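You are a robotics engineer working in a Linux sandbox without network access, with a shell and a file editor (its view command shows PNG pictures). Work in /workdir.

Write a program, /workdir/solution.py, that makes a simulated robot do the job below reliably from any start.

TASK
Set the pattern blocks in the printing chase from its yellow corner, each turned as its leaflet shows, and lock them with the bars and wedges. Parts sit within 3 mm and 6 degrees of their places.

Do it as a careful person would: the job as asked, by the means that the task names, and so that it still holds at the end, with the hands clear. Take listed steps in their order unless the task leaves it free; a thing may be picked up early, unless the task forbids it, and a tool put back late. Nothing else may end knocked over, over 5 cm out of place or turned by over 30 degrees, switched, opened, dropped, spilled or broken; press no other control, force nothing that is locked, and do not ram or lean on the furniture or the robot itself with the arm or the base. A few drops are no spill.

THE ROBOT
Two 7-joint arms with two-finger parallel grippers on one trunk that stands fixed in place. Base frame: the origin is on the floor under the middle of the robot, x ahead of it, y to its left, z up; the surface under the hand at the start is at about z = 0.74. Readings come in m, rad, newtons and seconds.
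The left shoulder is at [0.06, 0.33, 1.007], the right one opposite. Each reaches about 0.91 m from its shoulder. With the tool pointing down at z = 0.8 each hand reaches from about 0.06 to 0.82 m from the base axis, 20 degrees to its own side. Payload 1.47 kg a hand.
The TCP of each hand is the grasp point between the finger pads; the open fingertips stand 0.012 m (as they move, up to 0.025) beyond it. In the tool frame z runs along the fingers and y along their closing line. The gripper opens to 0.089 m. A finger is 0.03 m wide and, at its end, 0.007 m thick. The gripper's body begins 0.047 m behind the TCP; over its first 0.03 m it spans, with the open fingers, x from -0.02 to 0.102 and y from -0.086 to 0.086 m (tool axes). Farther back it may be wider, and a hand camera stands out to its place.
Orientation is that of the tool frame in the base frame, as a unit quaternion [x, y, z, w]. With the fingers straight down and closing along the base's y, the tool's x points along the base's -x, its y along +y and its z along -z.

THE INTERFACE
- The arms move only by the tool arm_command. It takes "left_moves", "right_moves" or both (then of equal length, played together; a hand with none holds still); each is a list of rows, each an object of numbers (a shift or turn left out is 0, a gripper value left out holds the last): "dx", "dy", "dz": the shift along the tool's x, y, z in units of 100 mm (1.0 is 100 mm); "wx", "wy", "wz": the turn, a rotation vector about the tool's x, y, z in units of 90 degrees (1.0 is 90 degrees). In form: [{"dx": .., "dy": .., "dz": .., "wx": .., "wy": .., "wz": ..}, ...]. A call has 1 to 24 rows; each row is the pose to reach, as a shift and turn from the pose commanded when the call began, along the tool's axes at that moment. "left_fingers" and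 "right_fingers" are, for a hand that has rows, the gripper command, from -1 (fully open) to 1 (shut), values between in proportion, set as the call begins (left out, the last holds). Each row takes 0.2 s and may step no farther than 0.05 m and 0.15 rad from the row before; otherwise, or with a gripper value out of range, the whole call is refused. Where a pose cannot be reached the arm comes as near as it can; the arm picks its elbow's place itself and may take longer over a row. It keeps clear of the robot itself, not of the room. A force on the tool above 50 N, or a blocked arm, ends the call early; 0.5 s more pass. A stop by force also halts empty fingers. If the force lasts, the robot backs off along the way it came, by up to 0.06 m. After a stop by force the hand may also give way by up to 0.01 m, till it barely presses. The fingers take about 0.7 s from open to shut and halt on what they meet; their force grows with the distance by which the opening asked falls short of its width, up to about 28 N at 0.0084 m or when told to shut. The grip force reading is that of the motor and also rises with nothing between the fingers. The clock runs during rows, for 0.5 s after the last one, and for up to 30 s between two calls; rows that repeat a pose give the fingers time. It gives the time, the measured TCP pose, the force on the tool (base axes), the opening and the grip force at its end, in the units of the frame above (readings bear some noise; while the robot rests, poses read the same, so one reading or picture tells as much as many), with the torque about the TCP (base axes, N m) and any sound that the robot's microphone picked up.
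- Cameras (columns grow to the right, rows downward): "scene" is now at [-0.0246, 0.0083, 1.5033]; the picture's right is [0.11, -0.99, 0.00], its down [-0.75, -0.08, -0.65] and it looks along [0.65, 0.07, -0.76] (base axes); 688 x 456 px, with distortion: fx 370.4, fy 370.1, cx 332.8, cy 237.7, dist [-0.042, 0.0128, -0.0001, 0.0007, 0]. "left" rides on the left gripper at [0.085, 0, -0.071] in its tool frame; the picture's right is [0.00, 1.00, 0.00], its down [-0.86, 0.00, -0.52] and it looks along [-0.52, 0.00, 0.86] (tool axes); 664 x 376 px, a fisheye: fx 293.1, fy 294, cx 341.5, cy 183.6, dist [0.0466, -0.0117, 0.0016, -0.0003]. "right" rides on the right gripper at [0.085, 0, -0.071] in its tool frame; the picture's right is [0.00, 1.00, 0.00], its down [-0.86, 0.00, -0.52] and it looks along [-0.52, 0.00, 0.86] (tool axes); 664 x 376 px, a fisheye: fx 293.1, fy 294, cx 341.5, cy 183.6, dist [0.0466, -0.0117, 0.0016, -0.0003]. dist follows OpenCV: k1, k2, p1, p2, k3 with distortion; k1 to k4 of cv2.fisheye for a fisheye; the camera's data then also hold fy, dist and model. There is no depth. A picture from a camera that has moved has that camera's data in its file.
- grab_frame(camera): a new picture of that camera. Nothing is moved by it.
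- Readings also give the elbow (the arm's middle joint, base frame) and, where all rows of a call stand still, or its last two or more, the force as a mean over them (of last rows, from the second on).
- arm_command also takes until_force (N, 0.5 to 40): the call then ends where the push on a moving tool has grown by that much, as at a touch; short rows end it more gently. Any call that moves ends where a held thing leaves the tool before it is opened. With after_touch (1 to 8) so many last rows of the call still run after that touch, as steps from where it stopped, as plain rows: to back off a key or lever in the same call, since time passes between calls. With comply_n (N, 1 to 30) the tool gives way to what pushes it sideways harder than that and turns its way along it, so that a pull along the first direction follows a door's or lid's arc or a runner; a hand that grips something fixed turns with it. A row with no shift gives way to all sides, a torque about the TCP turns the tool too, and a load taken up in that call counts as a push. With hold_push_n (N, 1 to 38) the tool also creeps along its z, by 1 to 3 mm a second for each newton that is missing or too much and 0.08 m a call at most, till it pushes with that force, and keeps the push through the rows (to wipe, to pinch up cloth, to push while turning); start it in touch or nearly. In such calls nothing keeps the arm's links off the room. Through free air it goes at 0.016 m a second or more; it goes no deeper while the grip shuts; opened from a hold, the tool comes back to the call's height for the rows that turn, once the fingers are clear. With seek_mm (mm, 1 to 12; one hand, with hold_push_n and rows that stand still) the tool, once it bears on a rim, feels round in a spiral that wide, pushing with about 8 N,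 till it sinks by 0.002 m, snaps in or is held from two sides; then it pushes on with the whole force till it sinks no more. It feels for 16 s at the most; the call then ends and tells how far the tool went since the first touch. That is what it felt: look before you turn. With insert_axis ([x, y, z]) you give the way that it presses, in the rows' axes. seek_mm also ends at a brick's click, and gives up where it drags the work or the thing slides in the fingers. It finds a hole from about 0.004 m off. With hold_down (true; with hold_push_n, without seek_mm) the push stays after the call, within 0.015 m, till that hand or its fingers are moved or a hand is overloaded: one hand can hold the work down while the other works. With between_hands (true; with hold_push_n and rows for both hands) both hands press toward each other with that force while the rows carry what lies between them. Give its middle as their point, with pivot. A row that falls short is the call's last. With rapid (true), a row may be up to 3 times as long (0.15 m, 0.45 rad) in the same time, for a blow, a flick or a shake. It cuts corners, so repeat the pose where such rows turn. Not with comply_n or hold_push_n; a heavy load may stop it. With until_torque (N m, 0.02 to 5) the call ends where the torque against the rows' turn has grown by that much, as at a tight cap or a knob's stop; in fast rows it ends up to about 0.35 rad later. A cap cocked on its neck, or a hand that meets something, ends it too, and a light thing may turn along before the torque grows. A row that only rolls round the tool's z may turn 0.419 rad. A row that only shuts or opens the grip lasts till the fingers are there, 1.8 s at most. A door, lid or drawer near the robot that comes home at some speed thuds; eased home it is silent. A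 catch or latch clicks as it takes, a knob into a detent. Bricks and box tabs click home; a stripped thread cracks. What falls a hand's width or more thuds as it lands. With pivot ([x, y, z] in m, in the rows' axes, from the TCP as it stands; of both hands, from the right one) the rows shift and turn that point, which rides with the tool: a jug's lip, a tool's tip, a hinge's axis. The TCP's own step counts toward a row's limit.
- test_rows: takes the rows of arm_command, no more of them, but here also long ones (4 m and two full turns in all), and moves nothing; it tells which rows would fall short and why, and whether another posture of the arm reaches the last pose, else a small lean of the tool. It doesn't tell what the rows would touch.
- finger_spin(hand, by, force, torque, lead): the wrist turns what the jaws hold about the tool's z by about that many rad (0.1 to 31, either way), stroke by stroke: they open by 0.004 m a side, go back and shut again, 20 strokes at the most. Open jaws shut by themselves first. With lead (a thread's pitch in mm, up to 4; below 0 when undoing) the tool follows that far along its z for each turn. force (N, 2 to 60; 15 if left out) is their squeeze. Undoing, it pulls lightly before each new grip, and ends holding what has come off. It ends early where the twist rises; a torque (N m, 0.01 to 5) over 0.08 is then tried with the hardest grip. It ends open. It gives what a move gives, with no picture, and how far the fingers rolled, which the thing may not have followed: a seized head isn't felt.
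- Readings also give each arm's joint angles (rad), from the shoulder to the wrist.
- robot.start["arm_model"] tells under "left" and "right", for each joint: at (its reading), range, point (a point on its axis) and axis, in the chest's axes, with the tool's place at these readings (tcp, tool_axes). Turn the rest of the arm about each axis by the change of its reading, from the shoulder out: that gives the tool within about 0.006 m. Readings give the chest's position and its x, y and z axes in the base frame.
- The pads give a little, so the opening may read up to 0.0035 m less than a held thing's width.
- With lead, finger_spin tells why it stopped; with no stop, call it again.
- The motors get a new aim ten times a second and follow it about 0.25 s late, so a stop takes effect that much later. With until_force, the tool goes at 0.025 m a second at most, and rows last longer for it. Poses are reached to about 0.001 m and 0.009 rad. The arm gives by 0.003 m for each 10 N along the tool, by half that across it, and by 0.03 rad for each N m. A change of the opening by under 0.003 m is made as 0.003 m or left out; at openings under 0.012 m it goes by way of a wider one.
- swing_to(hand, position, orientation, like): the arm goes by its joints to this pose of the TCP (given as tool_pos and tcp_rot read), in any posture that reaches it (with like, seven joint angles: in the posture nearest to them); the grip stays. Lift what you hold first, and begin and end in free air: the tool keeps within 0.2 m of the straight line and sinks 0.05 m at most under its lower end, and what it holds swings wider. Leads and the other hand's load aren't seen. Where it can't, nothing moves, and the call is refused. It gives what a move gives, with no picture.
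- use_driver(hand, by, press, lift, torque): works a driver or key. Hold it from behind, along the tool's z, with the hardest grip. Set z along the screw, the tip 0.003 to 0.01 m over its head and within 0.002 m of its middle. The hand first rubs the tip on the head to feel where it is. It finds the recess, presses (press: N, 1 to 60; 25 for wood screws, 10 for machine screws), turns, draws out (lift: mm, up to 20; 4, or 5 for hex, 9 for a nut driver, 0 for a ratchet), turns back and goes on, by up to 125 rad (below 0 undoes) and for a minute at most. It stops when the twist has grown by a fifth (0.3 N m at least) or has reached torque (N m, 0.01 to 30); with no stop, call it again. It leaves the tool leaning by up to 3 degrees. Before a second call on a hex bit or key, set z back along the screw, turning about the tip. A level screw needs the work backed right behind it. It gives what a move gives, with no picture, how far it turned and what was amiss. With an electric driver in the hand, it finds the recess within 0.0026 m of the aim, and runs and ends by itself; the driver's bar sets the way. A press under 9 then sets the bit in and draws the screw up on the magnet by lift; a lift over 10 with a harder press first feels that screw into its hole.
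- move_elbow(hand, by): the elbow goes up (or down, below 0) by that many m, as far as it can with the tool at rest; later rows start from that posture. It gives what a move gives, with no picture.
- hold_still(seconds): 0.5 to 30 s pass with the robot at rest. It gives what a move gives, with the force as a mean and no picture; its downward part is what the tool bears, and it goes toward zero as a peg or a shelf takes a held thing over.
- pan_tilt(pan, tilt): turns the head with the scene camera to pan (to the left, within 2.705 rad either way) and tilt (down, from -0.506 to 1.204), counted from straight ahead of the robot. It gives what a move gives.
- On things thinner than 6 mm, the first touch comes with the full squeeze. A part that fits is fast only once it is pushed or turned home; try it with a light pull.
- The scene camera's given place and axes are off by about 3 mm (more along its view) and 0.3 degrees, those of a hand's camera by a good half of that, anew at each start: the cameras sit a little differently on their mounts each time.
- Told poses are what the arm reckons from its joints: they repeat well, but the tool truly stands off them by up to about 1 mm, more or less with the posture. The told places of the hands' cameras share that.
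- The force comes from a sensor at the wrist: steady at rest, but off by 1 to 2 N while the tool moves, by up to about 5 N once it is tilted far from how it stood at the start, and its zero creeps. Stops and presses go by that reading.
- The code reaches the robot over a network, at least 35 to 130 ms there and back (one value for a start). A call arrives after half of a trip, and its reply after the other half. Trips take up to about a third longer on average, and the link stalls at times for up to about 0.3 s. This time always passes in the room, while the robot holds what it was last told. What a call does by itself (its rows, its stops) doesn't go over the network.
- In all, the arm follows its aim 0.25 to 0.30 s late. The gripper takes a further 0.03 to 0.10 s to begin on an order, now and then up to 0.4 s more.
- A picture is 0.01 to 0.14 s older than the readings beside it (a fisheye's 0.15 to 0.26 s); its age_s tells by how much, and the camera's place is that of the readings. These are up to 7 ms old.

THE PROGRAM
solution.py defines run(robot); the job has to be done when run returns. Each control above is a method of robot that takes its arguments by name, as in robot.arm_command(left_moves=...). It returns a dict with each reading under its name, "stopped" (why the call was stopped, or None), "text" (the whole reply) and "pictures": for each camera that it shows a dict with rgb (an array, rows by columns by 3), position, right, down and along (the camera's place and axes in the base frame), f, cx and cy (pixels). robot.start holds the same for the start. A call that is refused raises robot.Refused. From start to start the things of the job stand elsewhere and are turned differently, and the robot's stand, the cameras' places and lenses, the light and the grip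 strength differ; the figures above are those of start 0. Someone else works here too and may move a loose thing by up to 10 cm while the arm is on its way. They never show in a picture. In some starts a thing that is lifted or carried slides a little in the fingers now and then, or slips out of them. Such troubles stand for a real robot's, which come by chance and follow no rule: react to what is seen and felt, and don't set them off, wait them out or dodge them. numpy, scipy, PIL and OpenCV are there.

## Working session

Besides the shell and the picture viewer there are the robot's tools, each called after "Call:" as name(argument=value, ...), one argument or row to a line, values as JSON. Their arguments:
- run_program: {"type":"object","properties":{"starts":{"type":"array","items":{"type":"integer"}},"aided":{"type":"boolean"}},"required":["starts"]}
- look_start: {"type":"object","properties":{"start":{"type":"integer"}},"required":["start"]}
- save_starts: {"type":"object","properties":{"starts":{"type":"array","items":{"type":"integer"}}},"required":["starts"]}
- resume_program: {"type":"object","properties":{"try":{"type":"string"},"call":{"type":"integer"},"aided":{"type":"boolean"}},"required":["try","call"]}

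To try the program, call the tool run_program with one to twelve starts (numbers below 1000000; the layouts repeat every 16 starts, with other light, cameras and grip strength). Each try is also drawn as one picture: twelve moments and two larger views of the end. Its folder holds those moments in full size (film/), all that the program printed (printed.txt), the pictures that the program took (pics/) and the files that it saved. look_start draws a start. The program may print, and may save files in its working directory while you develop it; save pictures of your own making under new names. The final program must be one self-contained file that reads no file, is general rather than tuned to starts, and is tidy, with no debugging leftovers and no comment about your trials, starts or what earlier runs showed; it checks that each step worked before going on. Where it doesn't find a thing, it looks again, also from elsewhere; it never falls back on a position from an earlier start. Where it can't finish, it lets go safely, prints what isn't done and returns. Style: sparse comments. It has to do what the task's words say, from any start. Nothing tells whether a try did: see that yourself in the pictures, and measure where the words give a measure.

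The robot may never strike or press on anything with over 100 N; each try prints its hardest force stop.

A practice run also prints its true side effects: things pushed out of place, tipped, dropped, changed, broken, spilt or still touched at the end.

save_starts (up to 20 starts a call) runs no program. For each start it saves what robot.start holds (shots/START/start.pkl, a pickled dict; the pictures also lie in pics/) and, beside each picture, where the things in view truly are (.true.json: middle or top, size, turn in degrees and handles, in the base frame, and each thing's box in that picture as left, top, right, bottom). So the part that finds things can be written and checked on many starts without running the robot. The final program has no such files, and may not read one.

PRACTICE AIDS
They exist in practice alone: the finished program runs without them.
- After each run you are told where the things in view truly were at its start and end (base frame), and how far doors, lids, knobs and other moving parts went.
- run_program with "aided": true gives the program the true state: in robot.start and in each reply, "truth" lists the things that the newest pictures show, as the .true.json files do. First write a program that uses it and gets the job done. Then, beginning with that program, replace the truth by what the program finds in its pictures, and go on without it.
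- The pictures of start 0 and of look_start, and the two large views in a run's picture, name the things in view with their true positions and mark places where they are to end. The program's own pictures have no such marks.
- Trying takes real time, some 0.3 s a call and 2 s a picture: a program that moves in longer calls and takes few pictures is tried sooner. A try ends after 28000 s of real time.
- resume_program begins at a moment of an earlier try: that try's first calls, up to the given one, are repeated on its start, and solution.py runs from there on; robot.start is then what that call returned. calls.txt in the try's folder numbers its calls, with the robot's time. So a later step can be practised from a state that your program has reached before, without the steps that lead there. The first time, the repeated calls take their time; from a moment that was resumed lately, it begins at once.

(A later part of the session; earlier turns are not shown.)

```bash
cd /workdir && cat src/c_fit.py src/d_find.py
```

```text
FLAT = (4 * MM, 4 * MM, 0, 0, 0, 6 * DEG)


def shape_of(kind):
    """A thing as prisms: outline, bottom, top and the contrast of its edges."""
    if kind == "chase":
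        outer, inner = chase_outlines()
        return [(outer, 0, CHASE_TOP - TABLE, "iron"), (inner, CHASE_FLOOR - TABLE, CHASE_TOP - TABLE, "any")]
    if kind == "tray":
        return [(rectangle(*TRAY_HALF), 0, TRAY_RIM - TABLE, "wood")]
    length, width, height = SIZE[kind]
    if kind in BLOCKS:
        return [(outline, height - 0.75 * RELIEF, height, kind) for outline in motif_outlines(kind)]
    top = rectangle(length / 2 - BEVEL, width / 2 - BEVEL)
    return [(top, height, height, kind)] + [(top, 0, height, kind)] * (kind == "bar")


def shape_with(slots):
    """The chase with the reliefs of the blocks that sit in it."""
    return shape_of("chase") + [
        (outline @ slot.pose.R[:2, :2].T + slot.pose.p[:2], slot.pose.p[2] + bottom, slot.pose.p[2] + top, contrast)
        for slot in slots if slot.kind in BLOCKS for outline, bottom, top, contrast in shape_of(slot.kind)]


def silhouette(shape, eye, spacing):
    """Points on the edges that bound the prisms as seen from `eye`, with outward directions and contrasts."""
    points, outward, contrasts = [], [], []
    for outline, bottom, top, contrast in shape:
        ends = np.roll(outline, -1, 0) if len(outline) > 2 else outline[1:]
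        for a, b in zip(outline, ends):
            length = np.linalg.norm(b - a)
            normal = np.array([b[1] - a[1], a[0] - b[0], 0]) / length
            z = bottom if normal[:2] @ (eye[:2] - a) > 0 else top
            n = int(length / spacing + 0.6)
            for t in 0.05 + 0.9 * (np.arange(n) + 0.5) / max(n, 1):
                points.append([*(a + t * (b - a)), z])
                outward.append(normal)
                contrasts.append(contrast)
    return np.array(points), np.array(outward), np.array(contrasts)


def hidden(eye, points, boxes):
    """Which points lie behind one of the boxes."""
    behind = np.zeros(len(points), bool)
    for box in boxes:
        back = box.pose.inverse()
        half = box.size / 2 + [MM, MM, -RELIEF / 2]
        start = back(eye) - [0, 0, half[2]]
        way = back(points) - back(eye) + 1e-12
        a, b = (-half - start) / way, (half - start) / way
        enter, leave = np.minimum(a, b).max(1), np.maximum(a, b).min(1)
        behind |= (enter < leave) & (enter < 1) & (leave > 0)
    return behind


def nearest_edges(view, pixels, normals, contrasts, reach):
    """Offset along each normal to the clearest edge within reach (pixels), and its steepness."""
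    steps = np.arange(-reach - 1, reach + 1.01, 0.5)
    line = pixels[:, None] + steps[:, None] * normals[:, None]
    along = (normals[:, ::-1] * [1, -1])[:, None]
    profile = np.mean([view.at(view.rgb, line + k * along) for k in (-1.5, -0.5, 0.5, 1.5)], 0) / view.level
    change, slope = profile[:, :-2] - profile[:, 2:], np.zeros((len(line), len(steps) - 2))
    for name in set(contrasts):
        these = contrasts == name
        if name in MIXES:
            slope[these] = change[these] @ MIXES[name]
        else:
            within = view.at(view.colour(name), (line[:, 1:-1] - 3 * normals[:, None])[these])
            slope[these] = np.linalg.norm(change[these], axis=2) * within
    steps, rows = steps[1:-1], np.arange(len(pixels))
    k = (slope * (1 - 0.3 * (steps / reach) ** 2))[:, 1:-1].argmax(1) + 1
    before, peak, after = slope[rows, k - 1], slope[rows, k], slope[rows, k + 1]
    between = np.clip(0.5 * (after - before) / np.maximum(2 * peak - before - after, 1e-6), -1, 1)
    return steps[k] + 0.5 * between, peak


def fit_edges(view, shape, guess, doubt, reaches=(4, 3, 2, 2), boxes=(), axes=np.eye(3), spacing=2.5 * MM):
    """Move a shape till its edges lie on those of the picture.

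    `doubt` tells how far it may shift along and turn about `axes`. Gives the pose, the share of
    the visible edge that the picture bears out, and the share of the edge that is visible."""
    basis = np.diag(doubt)[np.array(doubt) > 0]
    change = np.zeros(len(basis))

    def moved(amounts):
        step = amounts @ basis
        return guess.turned(axes @ step[3:]).shifted(axes @ step[:3])

    for reach in reaches:
        pose = moved(change)
        points, outward, contrasts = silhouette(shape, pose.inverse()(view.pose.p), spacing)
        visible = (view.read(view.seen, pose(points)) > 0.99) & ~hidden(view.pose.p, pose(points), boxes)
        if visible.sum() < 8:
            return guess, 0.0, 0.0
        points, outward, contrasts = points[visible], outward[visible], contrasts[visible]
        pixels = view.project(pose(points))
        tangents = unit(view.project(pose(points + 1e-4 * np.cross(UP, outward))) - pixels)
        normals = tangents[:, ::-1] * [1, -1]
        normals *= np.sign((normals * (view.project(pose(points + 1e-4 * outward)) - pixels)).sum(1))[:, None]
        offsets, steepness = nearest_edges(view, pixels, normals, contrasts, reach)
        slopes = np.stack([((view.project(moved(change + 1e-3 * e)(points)) - pixels) * normals).sum(1) / 1e-3
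                           for e in np.eye(len(change))], 1)
        step = np.zeros(len(change))
        for scale in np.geomspace(reach, 0.4, 6):
            weights = ramp(steepness, 0.02, 0.12) / (1 + ((offsets - slopes @ step) / scale) ** 2) ** 2
            weighted = slopes.T * weights
            step = np.linalg.solve(weighted @ slopes + np.eye(len(step)), weighted @ offsets - change)
        change += step
    agree = (np.abs(offsets - slopes @ step) < 1) & (steepness > 0.04)
    return moved(change), agree.mean(), visible.mean()


def fit_best(view, shape, guesses, doubt, **options):
    """The best of the fits that begin at several guesses."""
    if len(guesses) == 1:
        return fit_edges(view, shape, guesses[0], doubt, **options)
    rough = {**options, "reaches": (5, 3, 2), "spacing": 2 * options.get("spacing", 2.5 * MM)}
    fits = [fit_edges(view, shape, guess, doubt, **rough) for guess in guesses]
    return fit_edges(view, shape, max(fits, key=lambda fit: fit[1] * fit[2])[0], doubt, **options)


def round_about(pose, spread):
    shifts = np.arange(-spread, spread + MM, 5 * MM)
    return [pose.shifted([x, y, 0]) for x in shifts for y in shifts]


class Sheet:
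    """A map of a patch of the table, seen from straight above."""

    def __init__(self, low, high, step):
        self.step = step
        self.xy = np.stack(np.meshgrid(np.arange(low[0], high[0], step), np.arange(low[1], high[1], step)), -1)

    def read(self, view, image, z):
        return view.read(image * view.seen, np.dstack([self.xy, np.full(self.xy.shape[:2], z)]))

    def stamp(self, outlines, yaw, radius):
        image = np.zeros(((2 * radius + 1) * 4,) * 2, np.uint8)
        turned = [(o @ spin(yaw * UP)[:2, :2].T / self.step + radius + 0.5) * 4 - 0.5 for o in outlines]
        cv2.fillPoly(image, [np.round(o * 16).astype(np.int32) for o in turned], 1, shift=4)
        image = cv2.resize(image.astype(np.float32), (2 * radius + 1,) * 2, interpolation=cv2.INTER_AREA)
        return image / image.sum()

    def search(self, terms, yaws, least, gap, most):
        """Best places for a pattern, as (score, pose), no two closer than `gap` along and across it.

        A term is a map, the outlines within which it is averaged, and a weight."""
        radius = int(max(np.linalg.norm(o, axis=1).max() for _, outlines, _ in terms for o in outlines) / self.step) + 2
        spread = functools.partial(cv2.filter2D, borderType=cv2.BORDER_CONSTANT)
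        scores = np.array([sum(spread(layer, -1, weight * self.stamp(outlines, yaw, radius))
                               for layer, outlines, weight in terms) for yaw in yaws])
        best, found = scores.max(0), []
        while len(found) < most and best.max() > least:
            at = np.unravel_index(best.argmax(), best.shape)
            pose = Pose.flat(*self.xy[at], TABLE, yaws[scores[:, at[0], at[1]].argmax()])
            found.append((best[at], pose))
            best[(np.abs((self.xy - self.xy[at]) @ pose.R[:2, :2]) < gap).all(2)] = -1
        return found


def colour_cast(picture):
    """The camera's colour cast, from the commonest colour on the table."""
    view, sheet = View(picture), Sheet((0.3, -0.45), (0.7, 0.45), 5 * MM)
    seen = sheet.read(view, view.seen, TABLE) > 0.99
    chroma = np.stack([sheet.read(view, channel, TABLE)[seen] for channel in (view.red, view.blue)], 1)
    centre = TABLE_CHROMA
    for radius in (0.3, 0.2, 0.1, 0.1):
        centre = np.median(chroma[np.linalg.norm(chroma - centre, axis=1) < radius], 0)
    return centre - TABLE_CHROMA


def mounting(view, tool, opening):
    """The error of a hand camera's mounting, from where the open finger pads show in its picture."""
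    tip, half, pads = fingertip(opening), opening / 2 + 0.8 * MM, []
    for side in (1, -1):
        sole = np.array([(-12 * MM, side * half), (12 * MM, side * half)])
        toe = np.array([(14.3 * MM, side * (half + 2 * MM)), (14.3 * MM, side * (half + 6 * MM))])
        pads += [(sole[::side], tip, tip, "dark"), (toe[::side], tip - 1.1 * MM, tip - 1.1 * MM, "dark")]
    pose, support, _ = fit_edges(view, pads, tool, (2 * MM,) * 3 + (0,) * 3, (12, 8, 5, 3, 2), spacing=MM)
    return Pose(view.pose.R.T @ (tool.p - pose.p)) if support > 0.7 else None


def brightness(view, sheet):
    """Log brightness of the picture over that of the table."""
    table = sheet.read(view, view.colour("table"), TABLE) > 0.5
    return view.light - (np.median(sheet.read(view, view.light, TABLE)[table]) if table.any() else view.light.mean())


def find_table(view, sheet):
    """The outline of the table's top."""
    _, labels, stats, _ = cv2.connectedComponentsWithStats(
        cv2.erode((sheet.read(view, view.colour("table"), TABLE) > 0.5).astype(np.uint8), np.ones((3, 3), np.uint8)))
    large = 1 + np.flatnonzero(stats[1:, cv2.CC_STAT_AREA] > 0.1 * stats[1:, cv2.CC_STAT_AREA].max())
    return cv2.convexHull(sheet.xy[np.isin(labels, large)].astype(np.float32))


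def find_leaflet(view, sheet):
    """The leaflet as a thin box, or None."""
    half = LEAFLET_WIDTH / 2
    pale = ramp(brightness(view, sheet), 0.1, 0.35) * ramp(np.abs(view.red - view.blue), 0.25, 0.15)
    white, table = sheet.read(view, pale, TABLE), sheet.read(view, view.colour("table"), TABLE)
    terms = [(white, [patch(0, 0.016, -half, half)], 1), (white, [patch(-0.016, 0, -half, half)], -1),
             (table, [patch(0, 0.1, -half, half)], -1),
             (table, [patch(0, 0.04, half + 0.01, half + 0.04), patch(0, 0.04, -half - 0.04, -half - 0.01)], 0.3)]
    for _, foot in sheet.search(terms, np.arange(-30, 31, 3) * DEG, 0.6, 1, 1):
        guess = foot * Pose(R=spin([0, LEAFLET_LEAN - 90 * DEG, 0]))
        paper = [(patch(0, LEAFLET_HEIGHT, -half, half), 0, 0, "light")]
        pose = fit_edges(view, paper, guess, FLAT, spacing=10 * MM)[0]
        return Box("leaflet", pose * Pose((LEAFLET_HEIGHT / 2, 0, -0.02)), (LEAFLET_HEIGHT, LEAFLET_WIDTH, 0.02))


def find_trays(view, sheet):
    wood = sheet.read(view, view.colour("wood"), TRAY_FLOOR)
    inside, around = rectangle(*TRAY_HALF), rectangle(*(TRAY_HALF + 0.015))
    found = sheet.search([(wood, [inside], 1), (wood, [around, inside], -1)], np.arange(-45, 45, 3) * DEG, 0.4, 0.24, 2)
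    return [fit_edges(view, shape_of("tray"), guess, FLAT, spacing=8 * MM)[0] for _, guess in found]


def find_chase(view, sheet):
    """The pose of the chase, or None."""
    grey = ramp(np.hypot(view.red, view.blue), 0.2, 0.12) * ramp(brightness(view, sheet), -0.1, -0.4)
    frame, yellow = sheet.read(view, grey, CHASE_TOP), sheet.read(view, view.colour("yellow"), CHASE_TOP)
    terms = [(frame, chase_outlines(), 1), (frame, chase_outlines()[1:], -0.5), (yellow, yellow_mark(), 0.5)]
    for _, guess in sheet.search(terms, np.arange(0, 360, 4) * DEG, 0.5, 1, 1):
        pose, support, _ = fit_edges(view, shape_of("chase"), guess, FLAT, (6, 4, 3, 2, 2), spacing=5 * MM)
        return pose if support > 0.4 else None


def find_parts(view, sheet, floor_under):
    """The upright parts on a sheet, roughly placed, each with a score."""
    found, eye = [], view.pose.p
    for kind, (length, width, height) in SIZE.items():
        z, colour, top = TRAY_FLOOR - 2 * MM + height, view.colour(kind), rectangle(length / 2, width / 2)
        layer = sheet.read(view, colour, z)
        if kind in BLOCKS:
            inside, around, yaws = motif_outlines(kind), motif_outlines(kind) + [top], np.arange(0, 360, 9)
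        else:
            foot = sheet.read(view, colour, z - height + (WEDGE_TAPER if kind == "wedge" else 6 * MM))
            layer = np.minimum(layer, np.maximum(foot, 0.6 * layer * (kind == "wedge")))
            inside, around = [top], [top, rectangle(length / 2 + 6 * MM, width / 2 + 6 * MM)]
            yaws = np.arange(0, 180, 3 if kind == "bar" else 9)
        if layer.sum() * sheet.step ** 2 < 100 * MM ** 2:
            continue
        terms = [(layer, inside, 1), (layer, around, -1)]
        for score, guess in sheet.search(terms, yaws * DEG, 0.42, 0.85 * SIZE[kind][:2], 12):
            floor = floor_under(guess.p)
            middle = eye + ([*guess.p[:2], z] - eye) * (floor + height - eye[2]) / (z - eye[2])
            found.append((score, Box(kind, Pose([*middle[:2], floor], guess.R))))
    return found


def find_grip(view, kind, grip):
    """The tool's pose in the frame of the part that it holds, or None. The part may have slid between the pads."""
    expected, shape, pads = view.tool * grip.inverse(), shape_of(kind), view.tool([0, 0, 0.018])
    view = copy.copy(view)
    view.seen, view.level = view.frame, np.median(view.rgb[view.outline(Box(kind, expected).points(2))]) + 15
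    if kind == "wedge":
        toe = rectangle(SIZE[kind][0] / 2 - BEVEL, WEDGE_FOOT / 2)[1:3] * np.sign(grip.R[0, 0])
        shape.append((toe, 0, 0, kind))
    side = view.tool.R[:, 1]
    axes = np.stack([unit(np.cross(UP, side)), side, unit(np.cross(np.cross(UP, side), side))], 1)
    fits, doubt = [], (MM, 0.3 * MM, MM, 0, 1.5 * DEG, 0)
    for down, pitch in itertools.product((0, 3 * MM, 6 * MM), (0, -6 * DEG, 6 * DEG)):
        guess = expected.turned(side * pitch, pads).shifted(-down * UP)
        pose, support, _ = fit_edges(view, shape, guess, doubt, axes=axes, spacing=1.5 * MM)
        fits.append((support + 0.1 * (down == pitch == 0), pose))
    support, pose = max(fits, key=lambda fit: fit[0])
    # A wedge's top mirrors the dark gripper, so that less of its edge shows.
    return pose.inverse() * view.tool if support > (0.45 if kind == "wedge" else 0.6) else None
```

```bash
cd /workdir && cat src/e_bench.py src/e_fallen.py
```

```text
# Poses that a rough search may mistake for the true one.
LOOKALIKES = {"wedge": [Pose((-6 * MM, 0, 0)), Pose((6 * MM, 0, 0))], "leaf": [Pose.flat(3 * MM, 3 * MM, 0, np.pi)]}


class Bench:
    """What is known of the things on the table. `parts` stand upright on a floor, `fallen` ones lie anyhow."""

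    def __init__(self, view):
        sheet = Sheet((0.2, -0.75), (1.1, 0.75), 4 * MM)
        self.table = find_table(view, sheet)
        self.leaflet = find_leaflet(view, sheet)
        if self.leaflet is None:
            raise Trouble("the leaflet is not in sight")
        self.hide_leaflet(view)
        self.chase = find_chase(view, sheet)
        self.trays = [tray for tray in find_trays(view, sheet) if self.on_table(tray.p, 0.08)]
        if self.chase is None or not self.trays:
            raise Trouble("the chase or the trays are not in sight")
        self.parts, self.fallen, self.seated = [], [], []
        self.carry = CARRY

    def hide_leaflet(self, view):
        view.seen[view.outline(Box("leaflet", self.leaflet.pose, self.leaflet.size + [0.02, 0.02, 0]).points(2))] = 0

    def on_table(self, point, margin):
        return cv2.pointPolygonTest(self.table, (float(point[0]), float(point[1])), True) > margin

    def in_chase(self, point):
        return (np.abs(self.chase.inverse()(point)[:2]) < OUTER).all()

    def floor_under(self, point):
        if self.in_chase(point):
            return self.chase.p[2] + CHASE_FLOOR - TABLE
        in_tray = any((np.abs(tray.inverse()(point)[:2]) < TRAY_HALF).all() for tray in self.trays)
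        return TRAY_FLOOR if in_tray else TABLE

    def rims(self):
        return walls("chase", self.chase) + [wall for tray in self.trays for wall in walls("tray", tray)]

    def floors(self):
        trays = [Box("floor", tray, (*2 * TRAY_HALF, TRAY_FLOOR - TABLE)) for tray in self.trays]
        return trays + [Box("floor", self.chase, (2 * OUTER, 2 * OUTER, CHASE_FLOOR - TABLE))]

    def others(self, part=None):
        return [other for other in self.parts + self.fallen if other is not part]

    def forget(self, part):
        (self.parts if part in self.parts else self.fallen).remove(part)

    def missing(self):
        return [kind for kind in COUNT if sum(part.kind == kind for part in self.others()) < COUNT[kind]]

    def loose(self, slots):
        """The upright parts that do not lie in one of these places."""
        placed = [self.occupant(slot) for slot in slots]
        return [part for part in self.parts if part not in placed]

    def upright(self, part):
        return part.pose.lean < 7 * DEG and abs(part.pose.p[2] - self.floor_under(part.pose.p)) < 4 * MM

    def settled(self, part, hidden_parts):
        """The part laid flat on its nearest face, if it is close to that and has nothing to lean on."""
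        turn, floor = nearest_face(part.pose), self.floor_under(part.centre)
        level = Pose(R=part.pose.R @ turn.T)
        props = self.rims() + self.others() + [box for box in hidden_parts if box.top[2] < part.centre[2]]
        if level.lean > 15 * DEG or part.bottom > floor + 6 * MM or clearance(filled(part.points(2)), props) < 4 * MM:
            return part
        return Box(part.kind, Pose.flat(*part.centre[:2], floor, level.yaw) * resting(part.kind, turn))

    def offset(self, slot, part):
        """How far a part is from a place: x and y in the chase's frame, and the turn."""
        pose = self.chase.inverse() * part.pose
        return (pose.p - slot.pose.p)[:2], wrap(pose.yaw - slot.pose.yaw, 2 * np.pi if slot.kind in BLOCKS else np.pi)

    def within_limits(self, slot):
        shift, turn = self.offset(slot, self.occupant(slot))
        return np.linalg.norm(shift) < 3 * MM and abs(turn) < 6 * DEG

    def occupant(self, slot):
        """The part that lies in a place, or near enough to be pushed there."""
        limit = 0.024 if slot.kind in BLOCKS else 0.012 if slot in self.seated else 0.005
        for part in self.parts:
            shift, turn = self.offset(slot, part)
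            if part.kind == slot.kind and np.abs(shift).max() < limit and abs(turn) < 15 * DEG:
                return part

    def move_chase(self, pose):
        change = pose * self.chase.inverse()
        for part in self.parts:
            if self.in_chase(part.pose.p):
                part.pose = change * part.pose
        self.chase = pose

    def shift_surroundings(self, shift):
        self.trays = [tray.shifted(shift) for tray in self.trays]
        self.leaflet.pose = self.leaflet.pose.shifted(shift)

    def sight_chase(self, view, held=(), spread=0):
        """Measure the chase afresh; False where the picture does not bear it out."""
        guesses = round_about(Pose.flat(*self.chase.p[:2], TABLE, self.chase.yaw), spread)
        doubt = (3 * MM, 3 * MM, 1.5 * MM, 0, 0, 2 * DEG)
        pose, support, visible = fit_best(view, shape_with(self.seated), guesses, doubt, reaches=(6, 4, 3, 2, 2),
                                          boxes=self.others() + list(held), spacing=3 * MM)
        if support < (0.55 if self.seated else 0.65) or visible < (0.4 if spread else 0.1):
            return False
        self.move_chase(pose)
        return True

    def sight_trays(self, view):
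        for i, tray in enumerate(self.trays):
            if np.linalg.norm((tray.p - view.pose.p)[:2]) < 0.12:
                pose, support, visible = fit_best(view, shape_of("tray"), round_about(tray, 0.01), FLAT, spacing=5 * MM)
                if support > 0.7 and visible > 0.5:
                    self.trays[i] = pose

    def sight_parts(self, view):
        """Bring the parts under a camera up to date. Gives those that are measured well."""
        eye = view.pose.p
        radius = min(0.3, 1.1 * (eye[2] - CHASE_TOP))
        self.hide_leaflet(view)
        for mark in yellow_mark():
            view.colour("wedge")[view.outline(self.chase(np.c_[mark, np.full(4, CHASE_TOP - TABLE)]), 3)] = 0
        sheet = Sheet(eye[:2] - radius - 0.04, eye[:2] + radius + 0.04, 2 * MM)
        fresh = []
        for _, part in sorted(find_parts(view, sheet, self.floor_under), key=lambda pair: -pair[0]):
            if self.on_table(part.pose.p, 0.01) and not any(overlap(part, other) for other in fresh + self.fallen):
                fresh.append(part)
        sure, kept = [], [part for part in self.parts if not gone(view, part, radius)]
        for part in fresh:
            boxes = self.rims() + [other for other in fresh if other is not part]
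            guesses = [part.pose] + [part.pose * change for change in LOOKALIKES.get(part.kind, ())]
            pose, support, visible = fit_best(view, shape_of(part.kind), guesses, FLAT, boxes=boxes)
            if support > 0.55:
                part.pose = pose
                plain = np.linalg.norm(part.top - eye) < 0.26
                clashes = [old for old in kept if overlap(part, old)]
                if any(old.kind in BLOCKS and apart(old.pose, pose)[1] > 8 * DEG for old in clashes):
                    plain = plain and support * visible > 0.75
                if in_full_view(view, part) and level_distance(pose.p, eye) < radius and (plain or not clashes):
                    sure.append(part)
        self.parts = [part for part in kept if not any(overlap(part, new) for new in sure)] + sure
        for part in fresh:
            if part.kind in self.missing() and not any(overlap(part, old) for old in self.parts):
                self.parts.append(part)
        return sure

    def borne_out(self, part, views):
        """Whether pictures from several sides agree that a part stands as it is thought to."""
        boxes = self.rims() + self.others(part)
        fits = [fit_edges(view, shape_of(part.kind), part.pose, np.array(FLAT) / 10, (2, 2), boxes) for view in views]
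        supports = [support for _, support, visible in fits if visible > 0.5]
        return len(supports) < 2 or np.mean(supports) > 0.55


def in_full_view(view, part):
    reach = part.size[0] / 2 + (8 if part.kind == "wedge" else 2) * MM
    ends = part.top + reach * np.outer([-1, 0, 1], part.pose.R[:, 0])
    return view.read(view.seen, ends).min() > 0.99 and view.read(view.seen, part.points()).mean() > 0.7


def overlap(a, b):
    core = Box("core", a.pose * Pose(UP * a.size[2] / 2), np.maximum(a.size - 18 * MM, 0) * [1, 1, 0])
    return b.distance(core.points(9)).min() < 3 * MM


def same_part(part, sightings):
    """The sighting that shows a part about as it was thought to lie, or None."""
    period = 2 * np.pi if part.kind in BLOCKS else np.pi
    for new in sightings:
        turn = wrap(new.pose.yaw - part.pose.yaw, period)
        if new.kind == part.kind and np.linalg.norm(new.pose.p - part.pose.p) < 0.015 and abs(turn) < 12 * DEG:
            new.pose = Pose.flat(*new.pose.p, part.pose.yaw + turn)
            return new


def gone(view, part, radius):
    """Whether a picture shows plainly that a part is no longer where it was."""
    if part.kind in BLOCKS:
        spots = motif_outlines(part.kind)[-1]
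        spots = (spots + spots[::-1]) / 2 if part.kind == "ring" else (spots + spots.mean(0)) / 2
    else:
        spots = np.outer(np.linspace(-0.4, 0.4, 9), [part.size[0], 0])
    spots = part.pose(np.c_[spots, np.full(len(spots), part.size[2])])
    seen = (view.read(view.seen, spots) > 0.99) & (np.linalg.norm((spots - view.pose.p)[:, :2], axis=1) < 0.8 * radius)
    return seen.mean() > 0.6 and view.read(view.colour(part.kind), spots)[seen].mean() < 0.2


class Solid:
    """A part's body about its middle: corners, planes, and edges with the two planes that meet there."""

    def __init__(self, kind):
        length, a, b = np.array([*SIZE[kind][:2], body_height(kind)]) / 2 - BEVEL
        foot = [(-a, -b), (a, -b)]
        if kind == "wedge":
            foot = [(-a, WEDGE_TAPER - b), (-WEDGE_FOOT / 2, -b), (WEDGE_FOOT / 2, -b), (a, WEDGE_TAPER - b)]
        section = np.array(foot + [(a, b), (-a, b)])
        n, run = len(section), np.roll(section, -1, 0) - section
        self.corners = np.vstack([np.c_[np.full(n, x), section] for x in (-length, length)])
        self.normals = np.vstack([unit(np.c_[np.zeros(n), run[:, 1], -run[:, 0]]), [(-1, 0, 0), (1, 0, 0)]])
        self.depths = (self.normals @ self.corners.T).max(1)
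        edges = [(i, i + n, i, (i - 1) % n) for i in range(n)]
        edges += [(i + end * n, (i + 1) % n + end * n, i, n + end) for end in (0, 1) for i in range(n)]
        self.edges, self.shares, self.weights = [], [], []
        for edge in edges:
            span = np.linalg.norm(self.corners[edge[0]] - self.corners[edge[1]])
            count = int(np.clip(span / (8 * MM), 2, 9))
            self.edges += [edge] * count
            self.shares += list((np.arange(count) + 0.5) / count)
            self.weights += [np.sqrt(span) / count] * count
        self.edges, self.shares = np.array(self.edges).T, np.array(self.shares)[:, None]
        self.total = np.linalg.norm(self.along_edges(self.corners[None])[1][0], axis=1) ** 0.5 @ self.weights

    def along_edges(self, corners):
        a, b = corners[:, self.edges[0]], corners[:, self.edges[1]]
        return a + self.shares * (b - a), b - a


class Search:
    """Looks for a part that may lie anyhow, by its edges and colour in several pictures of a place.

    It may lie on parts that were seen there `earlier` and that it now hides."""
    LEVEL, BINS = 0.765, 8

    def __init__(self, views, place, bench, earlier):
        self.views, self.bench, self.earlier = views, bench, earlier
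        self.sheet = Sheet(place[:2] - 0.22, place[:2] + 0.22, 0.9 * MM)
        self.random = np.random.default_rng(0)
        self.seen = [self.sheet.read(view, view.seen, self.LEVEL) > 0.99 for view in views]
        self.ridges = [self.edge_maps(view) for view in views]

    def edge_maps(self, view):
        """For three degrees of blur and each direction, how plainly an edge runs that way."""
        points = np.dstack([self.sheet.xy, np.full(self.sheet.xy.shape[:2], self.LEVEL)])
        image = cv2.GaussianBlur(np.log(view.read(view.rgb, points) + 25), (0, 0), 0.9)
        gy, gx = np.gradient(image, axis=(0, 1))
        angles = np.arange(self.BINS) * np.pi / self.BINS
        slopes = [np.linalg.norm(gy * np.cos(t) - gx * np.sin(t), axis=2) for t in angles]
        maps = []
        for slope, crosswise in zip(slopes, np.roll(slopes, self.BINS // 2, 0)):
            around = cv2.GaussianBlur(slope, (0, 0), 2.5)
            ridge = np.maximum(slope - 0.5 * crosswise - 0.6 * around, 0).astype(np.float32)
            ridge = 0.75 * ridge / (ridge + 0.012) + 0.25 * ridge / (cv2.dilate(ridge, np.ones((5, 5))) + 0.01)
            maps.append([cv2.GaussianBlur(cv2.dilate(ridge, np.ones((k, k))), (0, 0), 0.4 * k) for k in (5, 3, 1)])
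        return np.moveaxis(maps, 0, 1)

    def cells(self, xy):
        index = np.round((xy - self.sheet.xy[0, 0]) / self.sheet.step).astype(np.int32)
        index = np.clip(index, 0, np.array(self.sheet.xy.shape[1::-1]) - 1)
        return index[..., 1], index[..., 0]

    def flatten(self, eye, points):
        return eye[:2] + (points[..., :2] - eye[:2]) * (eye[2] - self.LEVEL) / (eye[2] - points[..., 2:])

    def heights(self, parts):
        """A map of the heights of the trays, the chase and these parts."""
        heights = np.full(self.sheet.xy.shape[:2], TABLE, np.float32)
        for box in sorted(self.bench.floors() + self.bench.rims() + parts, key=lambda box: box.points(2)[:, 2].max()):
            corners = box.points(2)
            cells = np.round((corners[:, :2] - self.sheet.xy[0, 0]) / self.sheet.step).astype(np.int32)
            cv2.fillConvexPoly(heights, cv2.convexHull(cells), float(np.sort(corners[:, 2])[4]))
        return heights

    def score(self, solid, colours, ground, rests, R, p, sharpness):
        """How well poses suit the pictures, without sinking into the ground or floating over all rests."""
        corners = np.einsum("nij,kj->nki", R, solid.corners) + p[:, None]
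        edge = colour = weight = 0
        for view, seen, ridges, layer in zip(self.views, self.seen, self.ridges, colours):
            eye = view.pose.p
            facing = np.einsum("nij,ni->nj", R, eye - p) @ solid.normals.T > solid.depths + 8 * MM
            points, runs = solid.along_edges(self.flatten(eye, corners))
            ways = np.round(np.arctan2(runs[..., 1], runs[..., 0]) * self.BINS / np.pi).astype(np.int32) % self.BINS
            at = self.cells(points)
            shown = (facing[:, solid.edges[2]] | facing[:, solid.edges[3]]) * seen[at]
            weights = shown * np.linalg.norm(runs, axis=2) ** 0.5 * solid.weights
            edge += (weights * ridges[sharpness][(ways, *at)]).sum(1)
            colour += (weights * layer[self.cells(0.8 * points + 0.2 * points.mean(1, keepdims=True))]).sum(1)
            weight += weights.sum(1)
        points = solid.along_edges(corners)[0]
        at, z = self.cells(points[..., :2]), points[..., 2]
        astray = np.maximum((ground[at] - z).max(1), (z - rests[at]).min(1) - RELIEF)
        return edge * colour / (weight + 0.25 * solid.total) ** 2 * ramp(astray, 12 * MM, 2.5 * MM)

    def scatter(self, kind, solid, grounds, places):
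        """Poses in which a part might have come to rest at these places."""
        n, random = len(places), self.random
        R = np.array(FACES_UP)[random.integers(5 if kind == "wedge" else 2, size=n)]
        hinges = random.integers(4, size=n) * 90 * DEG + random.normal(0, 20 * DEG, n) * (random.random(n) < 0.3)
        leans = random.uniform(0, 45 * DEG, n) * (random.random(n) < 0.6)
        if kind == "bar":
            leans *= 1 - 0.6 * np.abs(np.sin(hinges))
        tipped = spin(np.c_[np.cos(hinges), np.sin(hinges), np.zeros(n)] * leans[:, None])
        R = spin(np.outer(random.uniform(0, 2 * np.pi, n), UP)) @ tipped @ R
        points = solid.along_edges(np.einsum("nij,kj->nki", R, solid.corners))[0]
        under = grounds[(random.integers(len(grounds), size=(n, 1)), *self.cells(points[..., :2] + places[:, None]))]
        return R, np.c_[places, (under - points[..., 2]).max(1)]

    def climb(self, judge, R, p, rounds):
        """Keep the best poses and better each by small random steps."""
        for sharpness, keep, tries, shift, turn in rounds:
            best = np.argsort(-judge(R, p, sharpness))[:keep]
            R, p, rows = R[best], p[best], np.arange(len(best))
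            for _ in range(4):
                size = self.random.random((tries, len(best), 1)) * (np.arange(tries) > 0)[:, None, None]
                turns = spin((self.random.normal(0, turn * DEG, (tries, len(best), 3)) * size).reshape(-1, 3))
                Rs = turns.reshape(tries, -1, 3, 3) @ R
                ps = p + self.random.normal(0, shift * MM, (tries, len(best), 3)) * size
                scores = judge(Rs.reshape(-1, 3, 3), ps.reshape(-1, 3), sharpness).reshape(tries, -1)
                R, p = Rs[scores.argmax(0), rows], ps[scores.argmax(0), rows]
        order = np.argsort(-scores.max(0))
        return R[order], p[order], scores.max(0)[order]

    def relief(self, part):
        """Evidence that a block's top bears its relief: above zero where colour shows there, else below."""
        t = np.linspace(-0.013, 0.013, 7)
        spots = part.pose([(x, y, part.size[2] - MM) for x in t for y in t])
        evidence = 0
        for view in self.views:
            facing = max(0, unit(view.pose.p - part.top) @ part.pose.R[:, 2] - 0.1)
            colour = np.max([view.read(view.colour(kind), spots) for kind in BLOCKS], 0)
            evidence += facing * (view.read(view.seen, spots) * (colour - 0.12)).mean()
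        return evidence

    def find(self, kind, place, radius):
        """The likeliest way that a part of a kind lies near a place, with a score that is over 1 for a good match."""
        solid, random, known = Solid(kind), self.random, self.bench.others()
        grounds = np.array([self.heights(known), self.heights(known + self.earlier)])
        names = ("wood", kind) if kind in BLOCKS else (kind,)
        colours = [self.sheet.read(view, np.max([view.colour(name) for name in names], 0), self.LEVEL)
                   for view in self.views]
        ground, rests = cv2.erode(grounds[0], np.ones((5, 5))), cv2.dilate(grounds[1], np.ones((9, 9)))
        judge = functools.partial(self.score, solid, colours, ground, rests)
        likely = cv2.blur(sum(colours) / (sum(self.seen) + 0.5), (15, 15)) ** 3
        likely = likely * np.where(grounds[0] > CHASE_TOP + MM, 0.3, 1)
        likely = (likely * (np.linalg.norm(self.sheet.xy - place[:2], axis=2) < radius)).ravel() + 1e-12

        places = self.sheet.xy.reshape(-1, 2)[random.choice(len(likely), 16000, p=likely / likely.sum())]
        R, p = self.scatter(kind, solid, grounds, places)
        R, p, _ = self.climb(judge, R, p, [(0, 120, 10, 3, 7)])
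        places = p[random.integers(12, size=10000), :2] + random.normal(0, 5 * MM, (10000, 2))
        R, p = self.scatter(kind, solid, grounds, places)
        R, p, _ = self.climb(judge, R, p, [(0, 150, 10, 3, 7), (1, 50, 20, 2, 5), (2, 20, 40, 1.2, 3)])
        R, p = (R[:4, None] @ FACES_UP).reshape(-1, 3, 3), np.repeat(p[:4], len(FACES_UP), 0)
        R, p, scores = self.climb(judge, R, p, [(1, 24, 30, 2, 3), (2, 24, 40, 1.2, 3), (2, 10, 60, 0.6, 1.5)])

        foot = Pose(-UP * body_height(kind) / 2)
        ways = [Box(kind, Pose(p[0], R[0] @ face) * foot) for face in (FACES_UP[0], FACES_UP[3])]
        part = max(ways, key=self.relief) if kind in BLOCKS else ways[int(kind == "bar" and R[0, 2, 2] < 0)]
        return self.bench.settled(part, self.earlier), scores[0] / {"wedge": 0.22, "bar": 0.33}.get(kind, 0.43)
```

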